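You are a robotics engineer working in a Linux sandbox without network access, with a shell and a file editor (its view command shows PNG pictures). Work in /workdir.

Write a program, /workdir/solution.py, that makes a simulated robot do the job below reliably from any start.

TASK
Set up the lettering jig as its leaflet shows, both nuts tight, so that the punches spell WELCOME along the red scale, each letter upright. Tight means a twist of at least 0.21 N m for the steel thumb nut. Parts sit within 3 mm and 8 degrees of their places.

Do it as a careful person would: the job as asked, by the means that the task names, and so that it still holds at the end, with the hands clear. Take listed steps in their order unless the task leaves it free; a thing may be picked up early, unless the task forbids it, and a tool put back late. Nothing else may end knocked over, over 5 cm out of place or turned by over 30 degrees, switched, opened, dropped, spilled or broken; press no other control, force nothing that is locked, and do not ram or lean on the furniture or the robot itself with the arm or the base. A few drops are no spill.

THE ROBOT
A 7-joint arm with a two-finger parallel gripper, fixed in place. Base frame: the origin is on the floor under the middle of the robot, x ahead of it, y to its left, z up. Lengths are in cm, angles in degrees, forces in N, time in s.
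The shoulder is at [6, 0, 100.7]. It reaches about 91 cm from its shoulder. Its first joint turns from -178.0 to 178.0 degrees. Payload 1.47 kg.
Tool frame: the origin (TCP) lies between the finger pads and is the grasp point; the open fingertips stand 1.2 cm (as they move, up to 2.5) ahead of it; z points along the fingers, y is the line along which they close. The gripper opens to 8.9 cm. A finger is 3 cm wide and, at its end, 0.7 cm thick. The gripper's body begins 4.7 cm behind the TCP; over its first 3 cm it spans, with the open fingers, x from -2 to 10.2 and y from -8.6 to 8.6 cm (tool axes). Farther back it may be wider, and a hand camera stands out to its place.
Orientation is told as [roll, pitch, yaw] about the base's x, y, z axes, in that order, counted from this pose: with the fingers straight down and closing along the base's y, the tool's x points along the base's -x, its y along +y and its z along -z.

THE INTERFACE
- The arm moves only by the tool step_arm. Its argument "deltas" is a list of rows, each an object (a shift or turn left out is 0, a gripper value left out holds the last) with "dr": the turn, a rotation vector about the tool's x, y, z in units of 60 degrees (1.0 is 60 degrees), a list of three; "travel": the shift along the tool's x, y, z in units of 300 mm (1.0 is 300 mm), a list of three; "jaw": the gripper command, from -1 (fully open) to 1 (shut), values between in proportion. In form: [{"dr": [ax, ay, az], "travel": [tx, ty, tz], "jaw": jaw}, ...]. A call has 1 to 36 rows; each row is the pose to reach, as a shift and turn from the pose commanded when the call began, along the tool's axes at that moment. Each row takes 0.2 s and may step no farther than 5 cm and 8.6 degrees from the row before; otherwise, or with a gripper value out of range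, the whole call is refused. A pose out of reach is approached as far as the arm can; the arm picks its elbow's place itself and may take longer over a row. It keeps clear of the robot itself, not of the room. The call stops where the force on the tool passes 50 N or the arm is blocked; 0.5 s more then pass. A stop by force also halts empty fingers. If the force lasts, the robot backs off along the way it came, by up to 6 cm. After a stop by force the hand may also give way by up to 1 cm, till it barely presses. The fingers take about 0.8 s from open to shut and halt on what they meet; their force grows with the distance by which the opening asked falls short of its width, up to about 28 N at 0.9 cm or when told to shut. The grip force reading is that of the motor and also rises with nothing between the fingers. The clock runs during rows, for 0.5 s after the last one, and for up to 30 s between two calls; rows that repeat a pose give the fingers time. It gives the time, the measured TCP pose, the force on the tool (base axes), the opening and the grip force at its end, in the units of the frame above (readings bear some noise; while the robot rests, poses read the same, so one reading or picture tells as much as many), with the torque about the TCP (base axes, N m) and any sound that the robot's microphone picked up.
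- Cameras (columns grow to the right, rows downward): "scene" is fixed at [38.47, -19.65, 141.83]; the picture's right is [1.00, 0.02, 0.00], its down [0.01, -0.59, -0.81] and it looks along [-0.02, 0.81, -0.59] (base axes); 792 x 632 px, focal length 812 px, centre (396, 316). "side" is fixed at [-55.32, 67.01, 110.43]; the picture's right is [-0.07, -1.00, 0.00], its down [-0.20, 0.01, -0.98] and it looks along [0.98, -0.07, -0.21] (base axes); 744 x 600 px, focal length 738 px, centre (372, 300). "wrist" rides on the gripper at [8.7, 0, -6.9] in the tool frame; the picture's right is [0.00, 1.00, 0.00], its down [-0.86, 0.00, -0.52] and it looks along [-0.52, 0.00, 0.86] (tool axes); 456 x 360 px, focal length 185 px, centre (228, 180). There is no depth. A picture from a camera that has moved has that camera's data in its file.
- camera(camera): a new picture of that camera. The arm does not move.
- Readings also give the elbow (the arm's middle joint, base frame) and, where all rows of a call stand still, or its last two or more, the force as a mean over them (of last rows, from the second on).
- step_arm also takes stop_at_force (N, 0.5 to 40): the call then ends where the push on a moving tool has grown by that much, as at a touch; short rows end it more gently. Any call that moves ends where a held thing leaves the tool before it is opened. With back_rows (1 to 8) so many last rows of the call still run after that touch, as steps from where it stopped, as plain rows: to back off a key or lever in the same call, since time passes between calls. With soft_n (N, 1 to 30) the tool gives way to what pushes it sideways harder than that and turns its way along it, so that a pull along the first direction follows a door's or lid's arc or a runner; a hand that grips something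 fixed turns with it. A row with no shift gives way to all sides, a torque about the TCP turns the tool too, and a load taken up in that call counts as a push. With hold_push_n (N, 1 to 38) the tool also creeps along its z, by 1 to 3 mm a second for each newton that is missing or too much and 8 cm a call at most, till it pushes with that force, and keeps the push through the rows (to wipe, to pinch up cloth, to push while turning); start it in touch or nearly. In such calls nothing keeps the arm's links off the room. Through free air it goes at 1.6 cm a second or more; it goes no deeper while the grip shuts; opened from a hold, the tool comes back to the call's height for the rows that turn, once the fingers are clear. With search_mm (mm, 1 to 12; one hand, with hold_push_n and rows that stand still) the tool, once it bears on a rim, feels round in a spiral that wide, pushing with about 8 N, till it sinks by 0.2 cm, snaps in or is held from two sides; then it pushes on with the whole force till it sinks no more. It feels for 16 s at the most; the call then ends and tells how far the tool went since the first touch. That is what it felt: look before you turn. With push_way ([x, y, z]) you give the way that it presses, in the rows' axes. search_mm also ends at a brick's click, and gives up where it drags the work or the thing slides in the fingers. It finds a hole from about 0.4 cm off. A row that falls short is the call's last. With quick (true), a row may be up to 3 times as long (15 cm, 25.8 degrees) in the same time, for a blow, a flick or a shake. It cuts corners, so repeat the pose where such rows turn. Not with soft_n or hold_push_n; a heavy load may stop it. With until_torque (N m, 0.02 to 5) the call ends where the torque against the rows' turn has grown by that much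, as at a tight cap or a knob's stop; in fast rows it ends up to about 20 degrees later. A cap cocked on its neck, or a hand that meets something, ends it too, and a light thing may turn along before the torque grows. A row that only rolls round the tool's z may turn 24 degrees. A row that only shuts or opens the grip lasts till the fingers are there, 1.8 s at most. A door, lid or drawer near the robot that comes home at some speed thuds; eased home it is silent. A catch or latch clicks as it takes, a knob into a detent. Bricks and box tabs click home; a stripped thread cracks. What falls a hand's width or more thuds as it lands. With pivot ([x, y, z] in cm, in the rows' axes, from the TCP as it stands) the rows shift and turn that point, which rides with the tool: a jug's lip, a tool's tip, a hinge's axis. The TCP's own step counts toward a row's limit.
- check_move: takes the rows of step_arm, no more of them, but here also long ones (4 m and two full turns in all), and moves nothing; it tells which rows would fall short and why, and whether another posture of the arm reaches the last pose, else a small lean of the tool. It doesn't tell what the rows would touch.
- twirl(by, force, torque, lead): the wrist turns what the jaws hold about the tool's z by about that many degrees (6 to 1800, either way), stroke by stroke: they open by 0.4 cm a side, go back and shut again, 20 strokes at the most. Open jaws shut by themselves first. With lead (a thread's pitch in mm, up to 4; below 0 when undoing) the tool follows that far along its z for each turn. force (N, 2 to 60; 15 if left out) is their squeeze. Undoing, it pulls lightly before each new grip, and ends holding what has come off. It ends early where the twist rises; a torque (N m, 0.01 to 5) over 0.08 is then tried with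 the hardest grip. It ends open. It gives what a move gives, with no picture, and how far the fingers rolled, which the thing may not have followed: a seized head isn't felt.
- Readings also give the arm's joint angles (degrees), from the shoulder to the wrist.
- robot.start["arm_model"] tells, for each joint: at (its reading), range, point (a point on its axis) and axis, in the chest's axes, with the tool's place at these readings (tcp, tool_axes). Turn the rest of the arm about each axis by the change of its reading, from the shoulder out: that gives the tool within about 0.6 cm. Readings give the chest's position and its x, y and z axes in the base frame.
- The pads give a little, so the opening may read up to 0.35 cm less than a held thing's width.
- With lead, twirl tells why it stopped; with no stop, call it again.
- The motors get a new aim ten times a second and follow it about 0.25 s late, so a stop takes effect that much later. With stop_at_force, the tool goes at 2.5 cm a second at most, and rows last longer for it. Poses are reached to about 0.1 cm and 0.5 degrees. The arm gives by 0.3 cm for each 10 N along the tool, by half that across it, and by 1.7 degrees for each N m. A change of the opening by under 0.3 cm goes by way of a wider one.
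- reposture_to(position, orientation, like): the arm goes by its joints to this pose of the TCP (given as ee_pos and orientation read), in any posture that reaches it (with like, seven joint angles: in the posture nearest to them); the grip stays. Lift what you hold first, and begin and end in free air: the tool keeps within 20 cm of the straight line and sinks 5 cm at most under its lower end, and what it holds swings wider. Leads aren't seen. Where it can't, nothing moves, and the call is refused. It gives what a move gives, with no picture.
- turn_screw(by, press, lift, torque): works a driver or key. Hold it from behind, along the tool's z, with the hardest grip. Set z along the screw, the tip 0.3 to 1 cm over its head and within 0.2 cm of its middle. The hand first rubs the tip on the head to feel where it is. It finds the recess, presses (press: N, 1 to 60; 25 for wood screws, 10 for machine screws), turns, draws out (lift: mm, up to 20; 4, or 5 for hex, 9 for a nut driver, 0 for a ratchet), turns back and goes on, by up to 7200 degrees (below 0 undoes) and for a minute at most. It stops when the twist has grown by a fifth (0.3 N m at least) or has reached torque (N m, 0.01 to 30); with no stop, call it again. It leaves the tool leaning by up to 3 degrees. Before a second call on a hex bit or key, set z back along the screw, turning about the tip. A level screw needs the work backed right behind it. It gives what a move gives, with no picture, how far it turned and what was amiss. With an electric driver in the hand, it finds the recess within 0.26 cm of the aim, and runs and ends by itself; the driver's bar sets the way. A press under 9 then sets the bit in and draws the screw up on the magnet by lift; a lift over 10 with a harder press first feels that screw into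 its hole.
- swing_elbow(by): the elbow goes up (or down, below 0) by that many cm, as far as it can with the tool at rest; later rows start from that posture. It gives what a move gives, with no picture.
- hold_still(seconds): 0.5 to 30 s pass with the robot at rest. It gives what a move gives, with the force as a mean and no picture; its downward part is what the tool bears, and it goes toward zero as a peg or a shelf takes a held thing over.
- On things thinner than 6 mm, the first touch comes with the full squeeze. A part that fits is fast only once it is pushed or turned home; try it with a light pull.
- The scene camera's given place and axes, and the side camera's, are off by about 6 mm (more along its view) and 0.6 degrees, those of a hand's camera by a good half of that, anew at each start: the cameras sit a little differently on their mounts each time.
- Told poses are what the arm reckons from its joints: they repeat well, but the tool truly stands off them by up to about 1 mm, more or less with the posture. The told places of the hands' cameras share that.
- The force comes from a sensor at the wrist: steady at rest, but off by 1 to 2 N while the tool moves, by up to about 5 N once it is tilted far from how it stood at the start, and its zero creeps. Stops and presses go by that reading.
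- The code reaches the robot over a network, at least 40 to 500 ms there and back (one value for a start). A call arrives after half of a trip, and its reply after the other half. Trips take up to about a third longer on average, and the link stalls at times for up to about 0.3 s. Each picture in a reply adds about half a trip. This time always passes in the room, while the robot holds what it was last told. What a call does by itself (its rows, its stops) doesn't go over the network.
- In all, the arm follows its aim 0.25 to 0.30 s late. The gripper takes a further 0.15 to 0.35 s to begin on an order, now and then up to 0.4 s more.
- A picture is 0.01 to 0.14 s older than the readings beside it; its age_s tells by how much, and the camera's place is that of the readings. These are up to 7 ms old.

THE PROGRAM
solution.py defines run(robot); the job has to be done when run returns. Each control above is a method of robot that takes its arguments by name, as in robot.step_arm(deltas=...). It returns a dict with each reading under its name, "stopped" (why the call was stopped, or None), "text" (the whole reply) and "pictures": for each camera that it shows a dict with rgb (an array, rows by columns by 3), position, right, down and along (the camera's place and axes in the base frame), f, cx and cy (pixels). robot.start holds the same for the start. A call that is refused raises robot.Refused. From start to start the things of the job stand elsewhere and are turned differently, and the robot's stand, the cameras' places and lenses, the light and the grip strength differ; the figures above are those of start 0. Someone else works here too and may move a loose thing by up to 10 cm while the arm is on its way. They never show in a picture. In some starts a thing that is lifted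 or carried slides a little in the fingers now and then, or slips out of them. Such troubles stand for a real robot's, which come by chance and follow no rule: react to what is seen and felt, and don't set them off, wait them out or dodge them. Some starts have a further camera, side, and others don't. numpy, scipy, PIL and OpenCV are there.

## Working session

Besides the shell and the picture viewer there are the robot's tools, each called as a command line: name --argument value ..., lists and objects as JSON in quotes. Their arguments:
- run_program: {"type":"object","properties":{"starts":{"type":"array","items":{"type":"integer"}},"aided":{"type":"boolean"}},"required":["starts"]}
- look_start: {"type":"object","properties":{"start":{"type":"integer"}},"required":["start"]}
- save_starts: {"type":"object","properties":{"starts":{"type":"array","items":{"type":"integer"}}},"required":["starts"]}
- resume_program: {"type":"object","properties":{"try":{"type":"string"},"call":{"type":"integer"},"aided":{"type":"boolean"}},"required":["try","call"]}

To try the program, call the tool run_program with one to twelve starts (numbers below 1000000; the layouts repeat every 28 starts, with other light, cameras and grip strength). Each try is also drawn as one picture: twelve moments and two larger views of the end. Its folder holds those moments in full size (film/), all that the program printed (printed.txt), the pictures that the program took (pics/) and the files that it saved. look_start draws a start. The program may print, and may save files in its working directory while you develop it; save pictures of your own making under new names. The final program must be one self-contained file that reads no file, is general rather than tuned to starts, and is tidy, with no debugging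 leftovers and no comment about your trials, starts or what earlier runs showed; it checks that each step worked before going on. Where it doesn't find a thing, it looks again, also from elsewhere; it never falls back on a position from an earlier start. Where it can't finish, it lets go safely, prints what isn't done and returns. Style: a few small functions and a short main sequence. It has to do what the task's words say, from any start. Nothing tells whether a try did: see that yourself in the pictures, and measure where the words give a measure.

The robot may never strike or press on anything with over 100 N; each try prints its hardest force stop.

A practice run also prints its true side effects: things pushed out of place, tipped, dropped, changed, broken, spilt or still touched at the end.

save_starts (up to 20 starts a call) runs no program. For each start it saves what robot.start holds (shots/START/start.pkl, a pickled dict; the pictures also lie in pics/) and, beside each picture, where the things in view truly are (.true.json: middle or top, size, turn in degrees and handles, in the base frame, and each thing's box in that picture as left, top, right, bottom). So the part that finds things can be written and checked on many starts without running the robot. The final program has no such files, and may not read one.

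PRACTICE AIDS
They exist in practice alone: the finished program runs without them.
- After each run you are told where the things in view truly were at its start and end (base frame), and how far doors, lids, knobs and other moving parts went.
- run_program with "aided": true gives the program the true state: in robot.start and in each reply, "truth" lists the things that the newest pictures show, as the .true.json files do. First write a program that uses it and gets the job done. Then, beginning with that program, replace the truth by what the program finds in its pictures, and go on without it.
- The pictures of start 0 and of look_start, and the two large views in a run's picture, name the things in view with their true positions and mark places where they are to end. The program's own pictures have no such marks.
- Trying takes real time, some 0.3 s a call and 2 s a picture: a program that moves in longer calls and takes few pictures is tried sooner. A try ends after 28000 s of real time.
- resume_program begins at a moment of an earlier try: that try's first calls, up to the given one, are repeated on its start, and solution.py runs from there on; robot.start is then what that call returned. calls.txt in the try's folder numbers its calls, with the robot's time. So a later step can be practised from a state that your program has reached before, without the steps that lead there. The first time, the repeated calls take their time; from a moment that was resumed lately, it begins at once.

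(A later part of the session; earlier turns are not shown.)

View /workdir/pics/a.png

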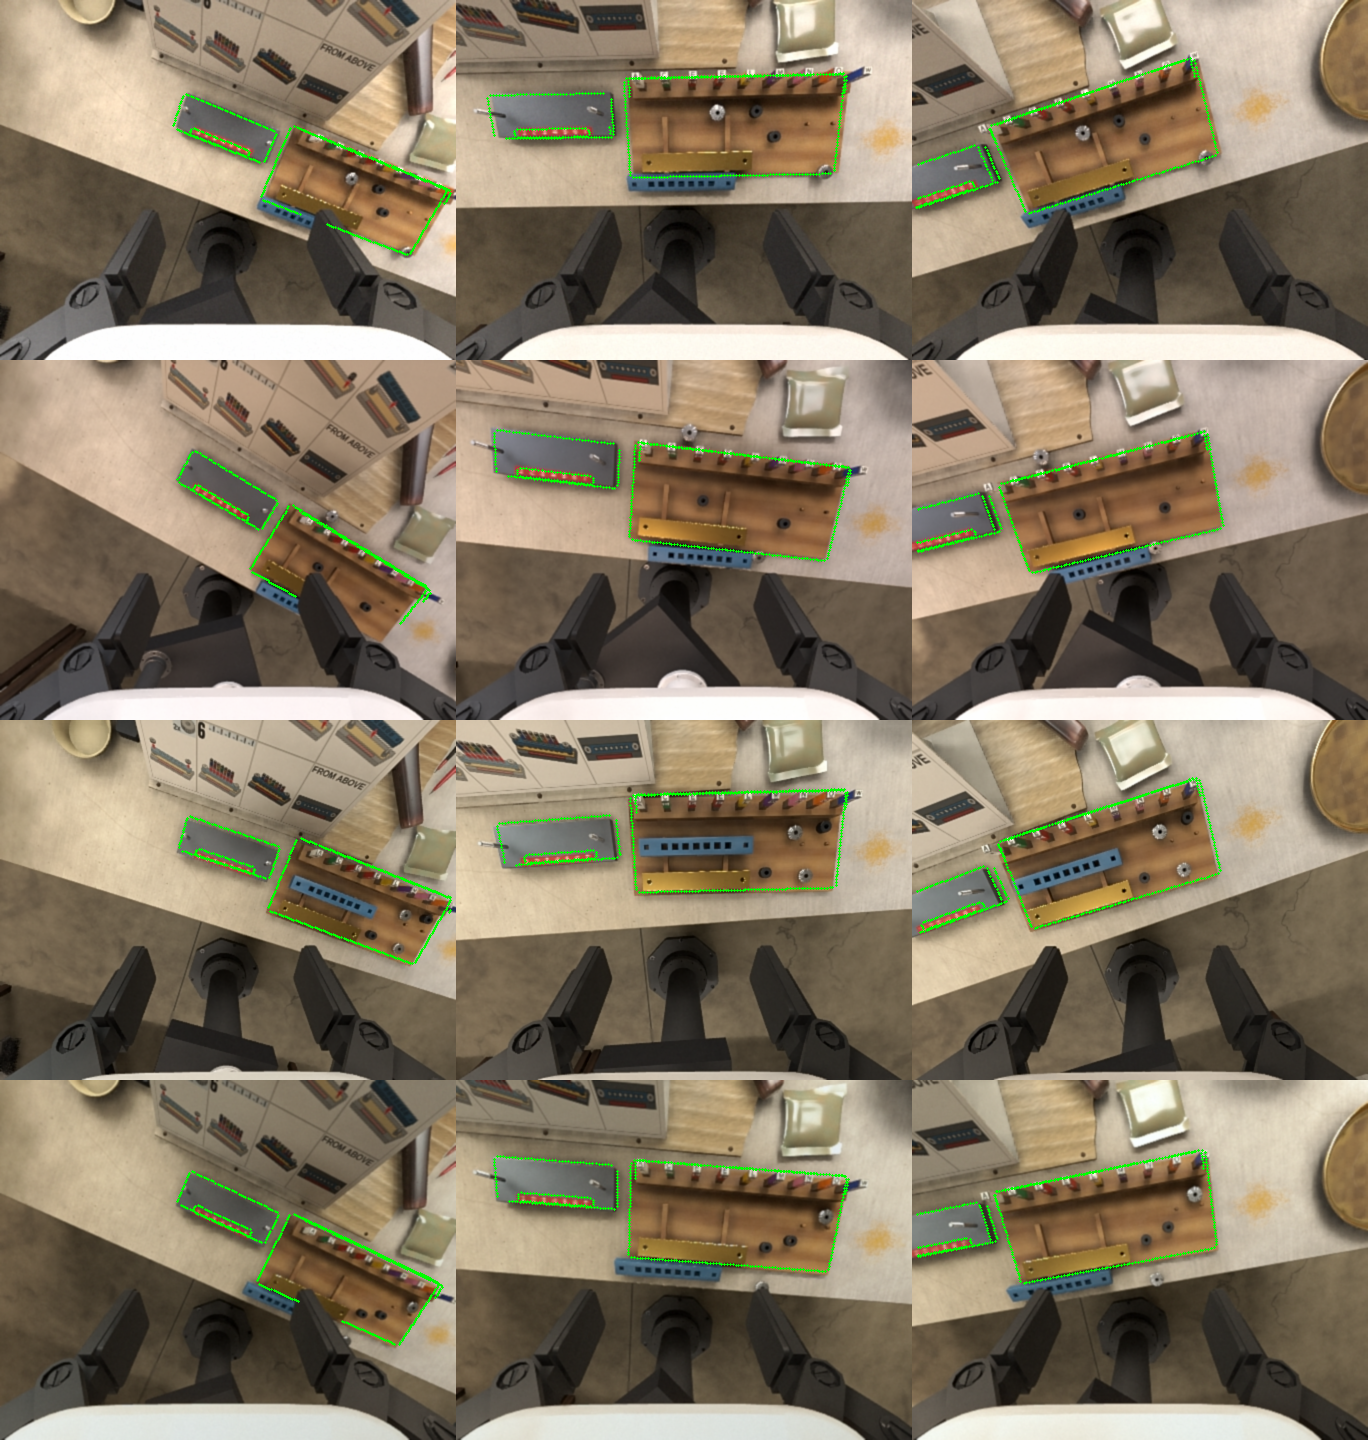

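```bash
cd /workdir; wc -l src/*.py; cat src/1_geometry.py src/2_arm.py
```

```text
  364 src/1_geometry.py
   86 src/2_arm.py
  128 src/3_fit.py
  117 src/4_find.py
  127 src/5_plan.py
  262 src/6_place.py
  256 src/7_job.py
 1340 total
"""Sets up the lettering jig: plate, spacers, guide bar, thumb nuts, then the punches of WELCOME.

Lengths are in cm, angles in degrees, forces in N. A pose is a 4 x 4 matrix in the base frame.
Every part is found by fitting its edges to pictures of the wrist camera, is measured again in
the fingers, and is set down under force watch.
"""
import collections
import functools
import itertools

import cv2
import numpy as np
from scipy.spatial.transform import Rotation

inv, norm = np.linalg.inv, np.linalg.norm
UP = np.array([0.0, 0.0, 1.0])


class Trouble(Exception):
    """A step did not work out."""


# ---------------------------------------------------------------- poses

def make_pose(axes=np.eye(3), place=(0, 0, 0)):
    pose = np.eye(4)
    pose[:3, :3], pose[:3, 3] = axes, place
    return pose


def shift(x=0.0, y=0.0, z=0.0):
    return make_pose(place=(x, y, z))


def turn(x=0.0, y=0.0, z=0.0):
    """The turn by a rotation vector."""
    return make_pose(Rotation.from_rotvec([x, y, z], degrees=True).as_matrix())


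def turn_of(pose):
    return Rotation.from_matrix(pose[:3, :3]).as_rotvec(degrees=True)


def mapped(pose, points):
    return np.asarray(points) @ pose[:3, :3].T + pose[:3, 3]


def wrapped(angle):
    return (angle + 180) % 360 - 180


def bearing(vector):
    return np.degrees(np.arctan2(vector[1], vector[0]))


def heading(pose):
    return bearing(pose[:3, 0])


def tilt(pose):
    return np.degrees(np.arccos(np.clip(pose[2, 2], -1, 1)))


def level_pose(place, yaw):
    return shift(*place) @ turn(z=yaw)


def level_grid(half_x, half_y, step):
    xs, ys = (step * np.arange(-round(h / step), round(h / step) + 1) for h in (half_x, half_y))
    return np.stack([*np.meshgrid(xs, ys), np.zeros((len(ys), len(xs)))], axis=-1)


def blend(start, end, share):
    """The pose that lies this share of the way from start to end."""
    step = inv(start) @ end
    return start @ shift(*share * step[:3, 3]) @ turn(*share * turn_of(step))


# ---------------------------------------------------------------- shapes
# An edge sample is a point, its tangent and the normals of its two faces, scaled by their widths.
# A solid is a middle, three half sizes and a flag that makes it a cylinder about z.

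def line(start, end, face_a, face_b, spacing=0.6):
    start, end = np.array(start, float), np.array(end, float)
    length = norm(end - start)
    shares = np.linspace(0, 1, max(2, round(length / spacing)) + 2)[1:-1]
    return [[*(start + s * (end - start)), *(end - start) / length, *face_a, *face_b] for s in shares]


def rectangle(x, y, z, half_x, half_y, face=UP, side=0.0):
    """The outline of a level face, with side faces of that height, or of a marking on it."""
    edges = []
    for sign in (-1, 1):
        faces = [(0, sign * side, 0), (sign * side, 0, 0)] if side else [9 * face] * 2
        edges += line((x - half_x, y + sign * half_y, z), (x + half_x, y + sign * half_y, z), 9 * face, faces[0])
        edges += line((x + sign * half_x, y - half_y, z), (x + sign * half_x, y + half_y, z), 9 * face, faces[1])
    return edges


def circle(x, y, z, radius, face=UP, side=0.0, count=16):
    edges = []
    for angle in np.linspace(0, 2 * np.pi, count, endpoint=False):
        out = np.array([np.cos(angle), np.sin(angle), 0])
        edges.append([*(radius * out + (x, y, z)), *np.cross(UP, out), *9 * face, *(side * out if side else 9 * face)])
    return edges


def block(x, y, z, half_x, half_y, half_z):
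    return (rectangle(x, y, z + half_z, half_x, half_y, UP, 2 * half_z)
            + rectangle(x, y, z - half_z, half_x, half_y, -UP, 2 * half_z))


def ring(radius, rims, bore, half_z, side):
    """The edges of a ring with rims at two heights; with next to no side, only those count that make its outline."""
    return [edge for s, z in zip((-1, 1), rims) for edge in circle(0, 0, z, radius, s * UP, side, 28)
            + circle(0, 0, s * half_z, bore, s * UP, count=20)]


def surface(solids):
    """Points on the faces of the solids."""
    points = []
    for *middle, half_x, half_y, half_z, is_round in solids:
        half = np.array([half_x, half_y, half_z])
        axes = [np.linspace(-h, h, int(2 * h / max(0.6, half.min() / 2)) + 2) for h in half]
        grid = np.stack(np.meshgrid(*axes), axis=-1).reshape(-1, 3)
        grid = grid[(np.abs(grid) == half).any(1)]
        if is_round:
            grid[:, :2] /= np.maximum(norm(grid[:, :2], axis=1, keepdims=True) / half_x, 1)
        points.append(grid + middle)
    return np.vstack(points)


def coloured(hue, strength, tolerance=14):
    """A cue: how much each pixel of a view has this hue."""
    return lambda view: (np.exp(-(wrapped(view.hue - hue) / tolerance) ** 2)
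                         * np.minimum(view.strength / strength, 1) ** 2)


def blackness(view):
    return np.clip(4 - 5 * view.brightness, 0, 1) * np.exp(-(view.strength / 0.12) ** 2)


def bores(view):
    """A cue: small dark spots on grey ground."""
    disc = cv2.getStructuringElement(cv2.MORPH_ELLIPSE, (17, 17))
    ground = cv2.morphologyEx(view.brightness, cv2.MORPH_CLOSE, disc)
    colour = cv2.morphologyEx(view.strength, cv2.MORPH_OPEN, disc)
    return np.clip(3.5 * (1 - view.brightness / ground), 0, 1) * np.exp(-(colour / 0.09) ** 2)


class Shape:
    """A kind of thing. Its mark is a patch (middle and half sizes) that stands out in its cue, at one of the
    heights over the bench; its stances are the ways in which it may lie, its turns those that leave it alike."""

    def __init__(self, name, solids, edges=(), cue=None, mark=None, heights=(), stances=(), letter=None):
        self.name, self.cue, self.mark, self.heights, self.stances = name, cue, mark, heights, stances
        self.solids = np.array([[*solid, 0][:7] for solid in solids], float)
        self.edges, self.points = np.array(edges, float), surface(self.solids)
        self.half, self.round, self.letter = self.solids[0, 3:6], bool(self.solids[0, 6]), letter
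        self.turns = [np.eye(4)] if letter else [turn(x=flip) @ turn(z=spin) for flip in (0, 180)
                                                 for spin in range(0, 360, 15 if self.round else 180)]

    def edges_from(self, eye):
        """The edge samples, with the outline that a round part shows to this eye."""
        if not self.round:
            return self.edges
        toward = eye * (1, 1, 0) / (norm(eye[:2]) + 1e-9)
        outline = [self.edges]
        for sign in (-1, 1) if norm(eye[:2]) > 0.3 * norm(eye) else ():
            out = self.half[0] * (sign * np.cross(UP, toward) + toward * self.half[0] / norm(eye[:2]))
            outline.append(line(out - self.half[2] * UP, out + self.half[2] * UP, 9 * toward, 9 * toward, 0.3))
        return np.vstack(outline)

    def mark_from(self, eye):
        """Points on the mark; a punch bears it on its sides, which an eye over its head can't see."""
        patch = level_grid(1, 1, 0.25).reshape(-1, 3) * 0.6 * (*self.mark[3:], 0)
        if self.letter:
            side = turn(z=bearing(eye)) @ shift(x=self.half[0]) @ turn(y=90)
            patch = mapped(side, patch if norm(eye[:2]) > 0.3 * norm(eye) else patch[:0])
        return patch + self.mark[:3]


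class Body:
    """A thing in the room; its origin is the middle of its first solid."""

    def __init__(self, shape, pose):
        self.shape, self.pose = shape, pose

    @property
    def place(self):
        return self.pose[:3, 3]


def punch_shape(letter, *band):
    edges = block(0, 0, 0, 0.6, 0.6, 3.6)
    for side in range(4):
        x, y = mapped(turn(z=90 * side), 0.6 * np.eye(3)[:2])
        edges += line(x + y - 3.6 * UP, x + y + 3.6 * UP, 2 * x, 2 * y, 0.35)
        edges += line(x - y + 0.4 * UP, x + y + 0.4 * UP, 9 * x, 9 * x, 0.3)
        edges += line(x - y + 3.6 * UP, x + y + 3.6 * UP, 9 * UP, 9 * x, 0.2)
    return Shape(f"punch {letter}", [(0, 0, 0, 0.6, 0.6, 3.6)], edges, coloured(*band),
                 (0, 0, 1.9, 1.4, 0.5), (0.7, 1.6, 2.6, 5.5, 6.5),
                 [turn(y=90), turn(y=-90), turn(z=0), turn(z=30), turn(z=60)], letter)


STUDS = (-9.4, 9.4)
SLOTS = 2.0 * np.arange(-3, 4)
RACK_SLOTS = 4.4 * np.arange(-4, 5)
RACK_LINE = 7.0
EITHER_WAY = [turn(z=0), turn(z=180)]
ANY_TILT = ([turn(z=0)] + [turn(z=way + lean) @ turn(x=lean) for way in range(0, 360, 60) for lean in (20, 45)]
            + [turn(z=way) @ turn(x=90) for way in range(0, 180, 45)])

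ANVIL = Shape("anvil", [(0, 0, 0, 11.3, 3.95, 0.9)] + [(x, 0, 3.35, 0.4, 0.4, 2.45, 1) for x in STUDS],
              block(0, 0, 0, 11.29, 3.94, 0.9) + rectangle(0, -3.12, 0.9, 7.22, 0.79),
              coloured(6, 0.3, 20), (0, -3.12, 0.9, 7.2, 0.75), range(-6, 11, 2), EITHER_WAY)
BOARD = Shape("punch board",
              [(0, 0, 0, 21, 9.5, 0.4), (0, RACK_LINE, 1.5, 19.5, 1.8, 1.1)]
              + [(x, -3.4, 0.9, 0.4, 5.5, 0.5) for x in (-14, -2)]
              + [(x, 0, 0.9, 0.3, 0.3, 0.5, 1) for x in (13.5, 18.5)],
              block(0, 0, 0, 21, 9.5, 0.4) + rectangle(0, RACK_LINE, 2.6, 19.5, 1.8, UP, 2.2),
              coloured(56, 0.2, 25), (0, 0, 0.4, 21, 9.5), (0.8,), EITHER_WAY)
PLATE = Shape("door plate", [(0, 0, 0, 10.8, 1.8, 0.15)],
              block(0, 0, 0, 10.8, 1.8, 0.15) + [e for x in STUDS for e in circle(x, 0, 0.15, 0.46)],
              coloured(76, 0.3), (0, 0, 0.15, 10.8, 1.8), (0.3, 1.2, 2.1, 3.5), [turn(x=x) for x in (0, -15, 15)])
BAR = Shape("guide bar", [(0, 0, 0, 10.8, 1.6, 0.8)],
            block(0, 0, 0, 10.8, 1.6, 0.8) + [e for x in SLOTS for e in rectangle(x, 0, 0.8, 0.63, 0.63)]
            + [e for x in STUDS for e in rectangle(x, 0, 0.8, 0.455, 0.455)],
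            coloured(213, 0.15, 25), (0, 0, 0, 10.8, 1.6), (0.8, 1.7, 2.6, 4), [turn(x=x) for x in (0, -20, 20)])
SPACER = Shape("spacer", [(0, 0, 0, 1.1, 1.1, 0.7, 1)], ring(1.06, (-0.64, 0.64), 0.44, 0.7, 1.4),
               blackness, (0, 0, 0, 1.0, 1.0), (0.8, 1.6, 2.6, 3.7), ANY_TILT)
NUT = Shape("thumb nut", [(0, 0, 0, 1.35, 1.35, 0.6, 1)], ring(1.37, (-0.26, 0.6), 0.38, 0.6, 0.01),
            bores, (0, 0, 0.6, 0.3, 0.3), (1.2, 1.5, 1.8, 2.1, 2.4, 3.1, 3.5, 4.4, 6.3), ANY_TILT)
PUNCHES = {letter: punch_shape(letter, *band) for letter, band in
           dict(C=(139, 0.3), E=(15, 0.45), L=(81, 0.55), M=(-53, 0.3), O=(59, 0.55), W=(-111, 0.22, 24)).items()}
RINGS = [SPACER, NUT]
ANVIL_BED = Shape("anvil without its studs", ANVIL.solids[:1])
SPARE_PUNCH = Shape("spare punch", [(0, 0, 0, 0.6, 0.6, 3.6)])
BENCH = Shape("bench", [(0, 0, -20, 150, 150, 20)])
LEDGE = Shape("leaflet's foot", [(-0.5, 13.5, 0.4, 21.5, 6.1, 0.5)])
LEAFLET = Shape("leaflet", [(-0.5, 2.5, 2, 22, 2.5, 3), (-0.5, 2.5, 18, 22, 3.2, 13)])
LEAFLET_SEAT = shift(0, 9.5, 0) @ turn(x=-26.8)

# The parts in the leaflet's order, at their seats in the anvil's frame; the nuts start at the top of the thread.
STACK = [Body(PLATE, shift(z=1.05)), *(Body(SPACER, shift(u, 0, 1.9)) for u in STUDS), Body(BAR, shift(z=3.4))]
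NUTS = [Body(NUT, shift(u, 0, 5.6)) for u in STUDS]
WORD = [Body(PUNCHES[letter], shift(u, 0, 4.8)) for letter, u in zip("WELCOME", SLOTS)]
PARTS = STACK + NUTS + WORD
NUT_HOME = 4.8


def crossing(points, way, pose, solids, margin=0.0):
    """Where lines through the points enter and leave the solids, taken as boxes; in multiples of their way."""
    start = mapped(inv(pose), points).T[:, None] - solids.T[:3, :, None]
    way = np.atleast_2d(way @ pose[:3, :3]).T[:, None] + 1e-9
    middle, spread = -start / way, (solids.T[3:6, :, None] + margin) / np.abs(way)
    return (middle - spread).max(0), (middle + spread).min(0)


def hidden(points, eye, pose, solids, margin=0.0):
    """Which points lie behind one of the solids."""
    enter, leave = crossing(points, eye - points, pose, solids, margin)
    return ((enter < leave) & (enter < 1) & (leave > 0.25 / norm(eye - points, axis=1))).any(0)


def apart(shape, pose, other):
    """How far the points of a shape lie on average from where they would in the other pose."""
    return norm(mapped(pose, shape.points) - mapped(other, shape.points), axis=1).mean()


def inside(point, body, margin):
    enter, leave = crossing(point[None], UP, body.pose, body.shape.solids, margin)
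    return ((enter < 0) & (leave > 0)).any()


def sinkage(points, bodies, margin=0.0, way=UP):
    """How far each point has to go that way to be beyond all the bodies, grown by the margin."""
    depths = np.full(len(points), -99.0)
    for body in bodies:
        enter, leave = crossing(points, way, body.pose, body.shape.solids, margin)
        depths = np.maximum(depths, np.where(enter < leave, leave, -99).max(0))
    return depths


# ---------------------------------------------------------------- the robot's build

SHOULDER = np.array([6.0, 0.0, 100.7])
FINGERS_DOWN = turn(y=180)
WIDEST = 8.88
OVERREACH = 0.07  # The stretched arm stands this much farther out than it reads.
LENS = shift(8.685, 0, -6.97) @ turn(y=-31.15) @ turn(z=90)


def tip_length(gap):
    """How far the fingertips stand ahead of the tool point."""
    return np.interp(gap, [0, 1.1, 2.2, 3.3, 4.4, 6.7, WIDEST], [2.45, 2.52, 2.53, 2.5, 2.4, 1.98, 1.24])


def hand_solids(gap):
    """Boxes round the fingers, their links, the gripper's body and the camera, in the tool frame."""
    tip = tip_length(gap)
    solids = [(0, 0, -6.5, 2.1, 3.8, 1.8, 0), (-1.5, 0, -16, 6, 5.3, 8, 0), (9, 0, -8.6, 1.9, 1.9, 2.3, 0)]
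    for half_x, inner, outer, start, end in ((1.53, 0, 0.7, 0, 5.5), (1.0, 0.7, 1.35, 0.85, 5.5),
                                             (1.9, 0.25, 2.6, 3.7, 7), (1.9, 1, 4.15, 5, 10)):
        solids += [(0, side * (gap + inner + outer) / 2, tip - (start + end) / 2,
                    half_x, (outer - inner) / 2, (end - start) / 2, 0) for side in (-1, 1)]
    return np.array(solids)


@functools.cache
def hand_points(gap):
    return surface(hand_solids(gap))


def spare_reach(tool):
    """By how much the arm could stretch further in this tool pose."""
    axis = tool[:3, 2]
    way = SHOULDER - tool[:3, 3] + 24.7 * axis
    along = way @ axis
    return 64.85 - np.hypot(along, norm(way - along * axis) - 7.6)


def radius(place):
    return norm((place - SHOULDER)[:2])


def wrist_turn(tool):
    """How far the camera's side of the hand is turned from pointing away from the robot."""
    return wrapped(hand_heading(tool) - bearing(tool[:3, 3] - SHOULDER))


def hand_heading(tool):
    return bearing(tool[:3, 1]) + 90


def hand_pose(place, yaw, lean=0.0):
    """Fingers down with the camera toward yaw; a lean swings the fingertips that way."""
    return level_pose(place, yaw) @ turn(x=180) @ turn(y=lean)


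def wrist_bend(tool):
    """About the angle between forearm and fingers; where it passes zero, the wrist may flip over."""
    lean = np.degrees(np.arcsin(np.cos(np.radians(bearing(tool[:3, 2]) - bearing(tool[:3, 3] - SHOULDER)))
                                * norm(tool[:2, 2])))
    wrist = tool[:3, 3] - 24.7 * tool[:3, 2] - SHOULDER
    return 55 - 0.95 * spare_reach(tool) - 1.15 * lean + 1.2 * bearing((norm(wrist[:2]), wrist[2]))


def within_reach(tool):
    return 0.8 < spare_reach(tool) < 40 and abs(wrist_turn(tool)) < 150


def tipped(tool, pivot, angle):
    """The tool pose swung about a point, so that the wrist comes nearer to the robot."""
    frame = level_pose(pivot, bearing(pivot - SHOULDER))
    return frame @ turn(y=-angle) @ inv(frame) @ tool


def viewpoint(target, distance, side=0.0, lean=0.0):
    """A tool pose in reach that shows the target clear of the fingers, with the camera turned to a side."""
    sight = mapped(LENS, distance * np.array([0, -0.26, 0.966]))
    tool = hand_pose(target, bearing(target - SHOULDER) + side, lean) @ shift(*-sight)
    poses = (tipped(tool, target, angle) for angle in sorted(range(-45, 46, 3), key=abs))
    return next((pose for pose in poses if within_reach(pose) and wrist_bend(pose) > 15), tool)


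# ---------------------------------------------------------------- the arm

def as_rows(steps):
    return [{"travel": (step[:3, 3] / 30).tolist(), "dr": (turn_of(step) / 60).tolist()} for step in steps]


class Arm:
    """Moves the tool to poses and keeps the latest readings."""

    def __init__(self, robot):
        self.robot = robot
        self.offset = np.zeros(3)
        self.lens_error, self.casts = np.eye(4), []
        self.read(robot.start)

    def read(self, reply, aim=None):
        """Takes in a reply; aim is the pose that the call has left commanded, where that is known."""
        axes = Rotation.from_euler("xyz", reply["orientation"], degrees=True).as_matrix()
        self.tool = make_pose(axes, reply["ee_pos"] + self.offset) @ FINGERS_DOWN
        self.gap, self.joints = reply["finger_gap"], reply["joint angles"]
        self.force, self.torque = np.array(reply["ft_force"]), np.array(reply["torque"])
        self.stopped, self.text = reply["stopped"], reply["text"]
        if aim is not None and (norm((aim - self.tool)[:3, 3]) > 0.9 or norm(turn_of(inv(aim) @ self.tool)) > 4):
            self.stopped = self.stopped or "it fell short of its aim"
        self.aim = self.tool if aim is None or self.stopped else blend(aim, self.tool, 0.4)
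        if "left the tool" in (self.stopped or ""):
            raise Trouble("the part slipped out of the fingers")

    def look(self):
        """A picture of the wrist camera, whose told place also sharpens the tool's reading."""
        view = View(self.robot.camera(camera="wrist")["pictures"]["wrist"], self)
        self.offset += 0.3 * (view.tool[:3, 3] - self.tool[:3, 3])
        self.tool = view.tool
        return view

    def follow(self, poses, gap=None, **options):
        """Runs through the poses, a row each."""
        for first in range(0, len(poses), 36):
            steps = [inv(self.aim) @ pose for pose in poses[first:first + 36]]
            rows = as_rows(steps)
            if gap is not None:
                rows[0]["jaw"] = float(np.clip(1 - 2 * gap / WIDEST, -1, 1))
            self.read(self.robot.step_arm(deltas=rows, **options), self.aim @ steps[-1])
            if self.stopped:
                return False
        return True

    def move(self, *targets, pace=4.0, gap=None, **options):
        """Goes straight from target to target; tells whether it got through without a stop."""
        poses = [self.aim]
        for target in targets:
            step = inv(poses[-1]) @ target
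            count = int(max(norm(step[:3, 3]) / pace, norm(turn_of(step)) / 7.5)) + 1
            poses += [blend(poses[-1], target, k / count) for k in range(1, count + 1)]
        return self.follow(poses[1:], gap, **options)

    def feel(self, *targets, force, pace=0.25):
        """Goes along the targets till it meets this force; tells whether it met any."""
        return not self.move(*targets, pace=pace, stop_at_force=force)

    def set_gap(self, gap):
        self.follow([self.aim] * 2, gap)

    def press(self, rows, **options):
        """Runs the rows while pressing down lightly."""
        way = (-UP @ self.aim[:3, :3]).tolist()
        self.read(self.robot.step_arm(deltas=rows, hold_push_n=6, push_way=way, **options))

    def search(self, millimetres):
        """Feels round for a hole."""
        self.press([{}] * 3, search_mm=millimetres)

    def wiggle(self):
        """Shakes down a part that binds, or that has found only one of its two studs."""
        phases = np.linspace(0, 2 * np.pi, 31)[1:]
        self.press(as_rows(shift(0.08 * np.sin(5 * a), 0.22 * np.sin(2 * a)) @ turn(z=0.6 * np.sin(3 * a)) for a in phases))

    def repose(self, tool):
        """Goes to a pose in free air with the elbow up and the wrist well inside its range."""
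        way = tool[:3, 3] - SHOULDER
        like = [bearing(way), 25, 0, 85, 0, 70, -wrist_turn(tool)]
        angles = Rotation.from_matrix((tool @ inv(FINGERS_DOWN))[:3, :3]).as_euler("xyz", degrees=True)
        self.read(self.robot.reposture_to(position=(tool[:3, 3] - self.offset).tolist(),
                                          orientation=angles.tolist(), like=[float(a) for a in like]))
```

```bash
cd /workdir; cat src/3_fit.py src/4_find.py
```

```text
# ---------------------------------------------------------------- fitting shapes to pictures

LEVEL = (1, 1, 0.02, 0.02, 0.02, 5)
UPRIGHT = (1, 1, 1, 0.02, 0.02, 5)
LOOSE = (1, 1, 1, 20, 20, 20)
NEARLY_FIXED = (0.1, 0.1, 0.1, 1, 1, 1)
LENS_PLAY = (0.4, 0.4, 0.6, 0.5, 0.5, 0.5)
WARM_GREY = (0.03, 0.06)


class View:
    """A picture of the wrist camera with the pose that it was taken from."""

    def __init__(self, picture, arm):
        self.told = make_pose(np.column_stack([picture[k] for k in ("right", "down", "along")]), picture["position"])
        self.told[:3, :3] = Rotation.from_matrix(self.told[:3, :3]).as_matrix()
        self.tool, self.hand, self.arm = self.told @ inv(LENS), hand_solids(arm.gap)[[0, *range(3, 11)]], arm
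        self.focal, self.centre = picture["f"], np.array([picture["cx"], picture["cy"]]) - 0.5
        self.image = cv2.GaussianBlur(np.sqrt(picture["rgb"].astype(np.float32) * 255), (0, 0), 0.6)
        chroma = -np.diff(np.log(self.image + 1))
        arm.casts.append(np.median(chroma, axis=(0, 1)))
        chroma += WARM_GREY - np.median(arm.casts, axis=0)
        self.hue, self.strength = bearing(chroma.transpose(2, 0, 1)), norm(chroma, axis=2)
        self.brightness = self.image.mean(2) / np.percentile(self.image.mean(2), 80)
        self.cues = {}

    @property
    def camera(self):
        return self.told @ self.arm.lens_error

    def pixels(self, points):
        local = mapped(inv(self.camera), points)
        return self.focal * local[..., :2] / np.maximum(local[..., 2:], 0.1) + self.centre

    def colours(self, pixels):
        return cv2.remap(self.image, pixels.astype(np.float32), None, cv2.INTER_CUBIC)

    def cue_at(self, shape, grid):
        if shape not in self.cues:
            self.cues[shape] = shape.cue(self).astype(np.float32)
        return cv2.remap(self.cues[shape], self.pixels(grid).astype(np.float32), None, cv2.INTER_LINEAR)

    def shows(self, points, others=()):
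        """Which points lie in the picture and behind neither the hand nor one of the bodies."""
        eye = self.camera[:3, 3]
        seen = (np.abs(self.pixels(points) - self.centre) < self.centre - 4).all(1)
        seen &= ~hidden(points, eye, self.tool, self.hand, 0.06)
        for body in others:
            seen &= ~hidden(points, eye, body.pose, body.shape.solids)
        return seen


def visible_edges(view, body, others):
    """The points and tangents, in the body's frame, of the edges that the view shows clearly."""
    eye = mapped(inv(body.pose), view.camera[:3, 3])
    edges = body.shape.edges_from(eye)
    rays = eye - edges[:, :3]
    widths = np.einsum("nfi,ni->nf", edges[:, 6:].reshape(-1, 2, 3), rays) * view.focal / (rays ** 2).sum(1)[:, None]
    edges = edges[(widths.max(1) > 0) & ((widths.min(1) <= 0) | (widths.min(1) > 3))]
    edges = edges[view.shows(mapped(body.pose, edges[:, :3]), [b for b in others if b is not body])]
    return edges[:, :3], edges[:, 3:6]


def match_edges(view, pose, points, tangents, radius):
    """For each edge sample: the picture's normal, where along it the nearest edge lies, and its strength."""
    at = view.pixels(mapped(pose, points))
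    along = view.pixels(mapped(pose, points + 0.01 * tangents)) - at
    along /= norm(along, axis=1, keepdims=True) + 1e-9
    across = along[:, ::-1] * (-1, 1)
    steps = np.arange(-radius - 1, radius + 1.01, 0.5)
    strips = [view.colours((at + k * along)[:, None] + steps[:, None] * across[:, None]) for k in (-1, 0, 1)]
    profile = sum(strips) / 3
    slope = norm(profile[:, 2:] - profile[:, :-2], axis=2) - 0.5 * norm(strips[2] - strips[0], axis=2)[:, 1:-1]
    left, middle, right = slope[:, :-2], slope[:, 1:-1], slope[:, 2:]
    peaks = np.maximum(middle, 0) * (middle > left) * (middle >= right)
    best = np.arange(len(at)), np.argmax(peaks * np.exp(-(steps[2:-2] / radius) ** 2), axis=1)
    fine = 0.25 * (left - right)[best] / np.minimum((left - 2 * middle + right)[best], -1e-6)
    return across, (across * at).sum(1) + steps[2:-2][best[1]] + np.clip(fine, -0.25, 0.25), peaks[best]


def edge_misfit(view, pose, points, across, found):
    """The misfit in pixels, and its slopes by a shift and turn of the body and of the camera."""
    relative = inv(view.camera) @ pose
    local = mapped(relative, points)
    flat = local[:, :2] / local[:, 2:]
    pull = view.focal / local[:, 2:] * np.column_stack([across, -(across * flat).sum(1)])
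    on_body = pull @ relative[:3, :3]
    misfit = (across * (view.focal * flat + view.centre)).sum(1) - found
    return (misfit, np.hstack([on_body, np.radians(np.cross(points, on_body))]),
            -np.hstack([pull, np.radians(np.cross(local, pull))]))


def fit(bodies, views, freedom, others=(), radii=(7, 5, 3, 2), lens=None):
    """Moves the bodies, and with lens also the camera's mount, till their edges lie on those in the views.

    freedom and lens tell how far each shift and turn is expected to be off. The result is, for each body,
    the share of its visible edges that the pictures confirm.
    """
    arm = views[0].arm
    starts = [body.pose for body in bodies] + [arm.lens_error]
    spread = np.concatenate([np.broadcast_to(freedom, (len(bodies), 6)).ravel(), lens or np.full(6, 1e-6)])
    change = np.zeros((len(starts), 6))
    for radius in radii:
        matches = []
        for (k, body), view in itertools.product(enumerate(bodies), views):
            points, tangents = visible_edges(view, body, others)
            if len(points):
                matches.append((k, view, points, *match_edges(view, body.pose, points, tangents, radius)))
        for _ in range(3):
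            normal, gradient = np.diag(spread ** -2.0), change.ravel() / spread ** 2
            confirmed = np.zeros((len(bodies), 2))
            for k, view, points, across, found, strength in matches:
                misfit, by_body, by_lens = edge_misfit(view, bodies[k].pose, points, across, found)
                slopes = np.zeros((len(points), len(spread)))
                slopes[:, 6 * k:6 * k + 6], slopes[:, -6:] = by_body, by_lens
                weight = np.clip(strength / 20 - 0.15, 0, 1) / (1 + (4 * misfit / radius) ** 2)
                normal += slopes.T @ (weight[:, None] * slopes)
                gradient += slopes.T @ (weight * misfit)
                confirmed[k] += (np.clip(strength / 6 - 0.4, 0, 1) * (np.abs(misfit) < 0.9)).sum(), len(points)
            change -= np.linalg.solve(normal, gradient).reshape(-1, 6)
            poses = [start @ shift(*c[:3]) @ turn(*c[3:]) for start, c in zip(starts, change)]
            for body, pose in zip(bodies, poses):
                body.pose = pose
            if lens:
                arm.lens_error = poses[-1]
    return confirmed[:, 0] / np.maximum(confirmed[:, 1], 25 * min(len(views), 3))


# ---------------------------------------------------------------- finding things

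def stencil(half_x, half_y, yaw, step):
    """A filter that weighs a turned patch against the rim round it."""
    rim = np.clip(0.4 * half_y, 0.7, 2)
    reach = np.hypot(half_x, half_y) + rim
    outside = (np.abs(mapped(turn(z=-yaw), level_grid(reach, reach, step))[..., :2]) - (half_x, half_y)).max(2)
    patch, border = outside <= 0, (outside > 0.3 * rim) & (outside <= rim)
    return patch / patch.sum() - border / border.sum()


def mean_cue(shape, views, grid, others):
    """What the views that show a grid of points say of the shape's cue there."""
    total, weights, coarse = 0, 0.3, grid[2::5, 2::5]
    nearest = min(view.camera[2, 3] for view in views) - grid[0, 0, 2]
    for view in views:
        weight = np.minimum(1, 1.3 * nearest / norm(coarse - view.camera[:3, 3], axis=2)) ** 3
        weight *= view.shows(coarse.reshape(-1, 3), others).reshape(weight.shape)
        weight = cv2.resize(weight, grid.shape[1::-1])
        total, weights = total + weight * view.cue_at(shape, grid), weights + weight
    return total / weights


def proposals(shape, views, area, others):
    """The likeliest level poses of the shape's mark; the area is a pose on the bench and two half sizes."""
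    frame, *half = area
    step = np.clip(shape.mark[4] / 3, 0.15, 0.6)
    peaks = []
    for height in shape.heights:
        grid = mapped(frame @ shift(z=height), level_grid(*half, step))
        plan = mean_cue(shape, views, grid, others)
        for yaw in [0] if shape.round else range(0, 180, 5 if shape.mark[3] > 3 else 20):
            response = cv2.filter2D(plan, -1, stencil(*shape.mark[3:], yaw, step))
            best = (response > max(0.08, 0.2 * response.max())) & (response == cv2.dilate(response, np.ones((9, 9))))
            peaks += [(score, yaw, place) for score, place in zip(response[best], grid[best])]
    poses, count = [], 20 if shape.round else 4
    for _, yaw, place in sorted(peaks, key=lambda peak: -peak[0]):
        if len(poses) < count and all(norm(place - pose[:3, 3]) > 2 for pose in poses):
            poses.append(level_pose(place, heading(frame) + yaw))
    return poses


def tint(body, views, others):
    """How well the body's mark shows its cue."""
    others, values = [other for other in others if other is not body], []
    for view in views:
        patch = mapped(body.pose, body.shape.mark_from(mapped(inv(body.pose), view.camera[:3, 3])))
        if len(patch):
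            values.extend(view.cue_at(body.shape, patch[None])[0][view.shows(patch, others)])
    return sum(values) / max(len(values), 40)


@functools.cache
def label(letter):
    """The look of a punch's head: the letter over a line."""
    glyph = np.zeros((200, 200), np.uint8)
    cv2.putText(glyph, letter, (30, 160), cv2.FONT_HERSHEY_SIMPLEX, 5, 255, 18)
    x, y, width, height = cv2.boundingRect(glyph)
    half = min(round(9 * width / height), 11)
    sample = np.ones((27, 25), np.float32)
    sample[3:21, 12 - half:13 + half] -= cv2.resize(glyph[y:y + height, x:x + width], (2 * half + 1, 18),
                                                    interpolation=cv2.INTER_AREA) / 255
    sample[24:26, 4:21] = 0
    return cv2.GaussianBlur(sample, (0, 0), 1.3)


def read_letter(punch, views, others):
    """How well the punch's head shows its letter, underlined and upright, for each quarter turn of its frame."""
    middle, scores = mapped(punch.pose, [(0, 0, 3.6)]), []
    for view in views:
        ray = view.camera[:3, 3] - middle[0]
        if ray @ punch.pose[:3, 2] > 0.5 * norm(ray) and view.shows(middle, [b for b in others if b is not punch])[0]:
            grid = mapped(punch.pose @ shift(z=3.6), level_grid(0.64, 0.64, 0.04)[::-1])
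            head = view.colours(view.pixels(grid)).mean(2)
            scores.append([cv2.matchTemplate(np.rot90(head, -quarter).copy(), label(punch.shape.letter),
                                             cv2.TM_CCOEFF_NORMED).max() for quarter in range(4)])
    return np.mean(scores, axis=0) if scores else np.zeros(4)


def rating(body, views, freedom, others, radii=(5, 3, 2)):
    """Fits the body, and tells how well the views bear out its edges, and its colour or its letter."""
    share = fit([body], views, freedom, others, radii)[0]
    legible = 5 * read_letter(body, views, others).max() - 2.5 if body.shape.letter else 0
    return share * min(1, max(legible, 2 * tint(body, views, others)))


def could_rest(body, others):
    """Whether the body neither sinks into the others nor floats over them; a punch may stand in a slot."""
    depths = sinkage(mapped(body.pose, body.shape.points), others)
    share = 50 if body.shape.letter and tilt(body.pose) < 30 else 90
    return not others or (np.percentile(depths, share) < 0.35 and depths.max() > -1.4)


def best_of(bodies, views, freedom, others):
    """Of several guesses at one thing, the rating and the body that the views bear out best."""
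    place = bodies[0].place
    views = sorted(views, key=lambda view: norm(view.camera[:3, 3] - place) + 99 * (not view.shows(place[None])[0]))[:4]
    near = [other for other in others if inside(place, other, 3 + 2 * bodies[0].shape.half.max())]
    bodies = sorted(bodies, key=lambda body: -rating(body, views, freedom, near, (6,)))[:4]
    return max(((rating(body, views, freedom, near) * could_rest(body, near), body) for body in bodies),
               key=lambda pair: pair[0])


def find(shapes, views, area, others=(), freedom=LOOSE, wanted=1):
    """The things of these shapes in the area that aren't among the others: ratings and bodies, the best first."""
    marks = [[(mark, shift(*shape.mark[:3])) for mark in proposals(shape, views, area, others)] for shape in shapes]
    found = []
    for mark, seat in filter(None, itertools.chain(*itertools.zip_longest(*marks))):
        if sum(score > 0.65 for score, _ in found) < wanted:
            guesses = [Body(shape, mark @ stance @ inv(seat)) for shape in shapes for stance in shape.stances]
            score, body = best_of(guesses, views, freedom, others)
            rivals = [pair for pair in found if inside(body.place, pair[1], 1)]
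            if score > max([0.3, *(pair[0] for pair in rivals)]):
                found = [pair for pair in found if pair not in rivals] + [(score, body)]
    return sorted(found, key=lambda pair: -pair[0])
```

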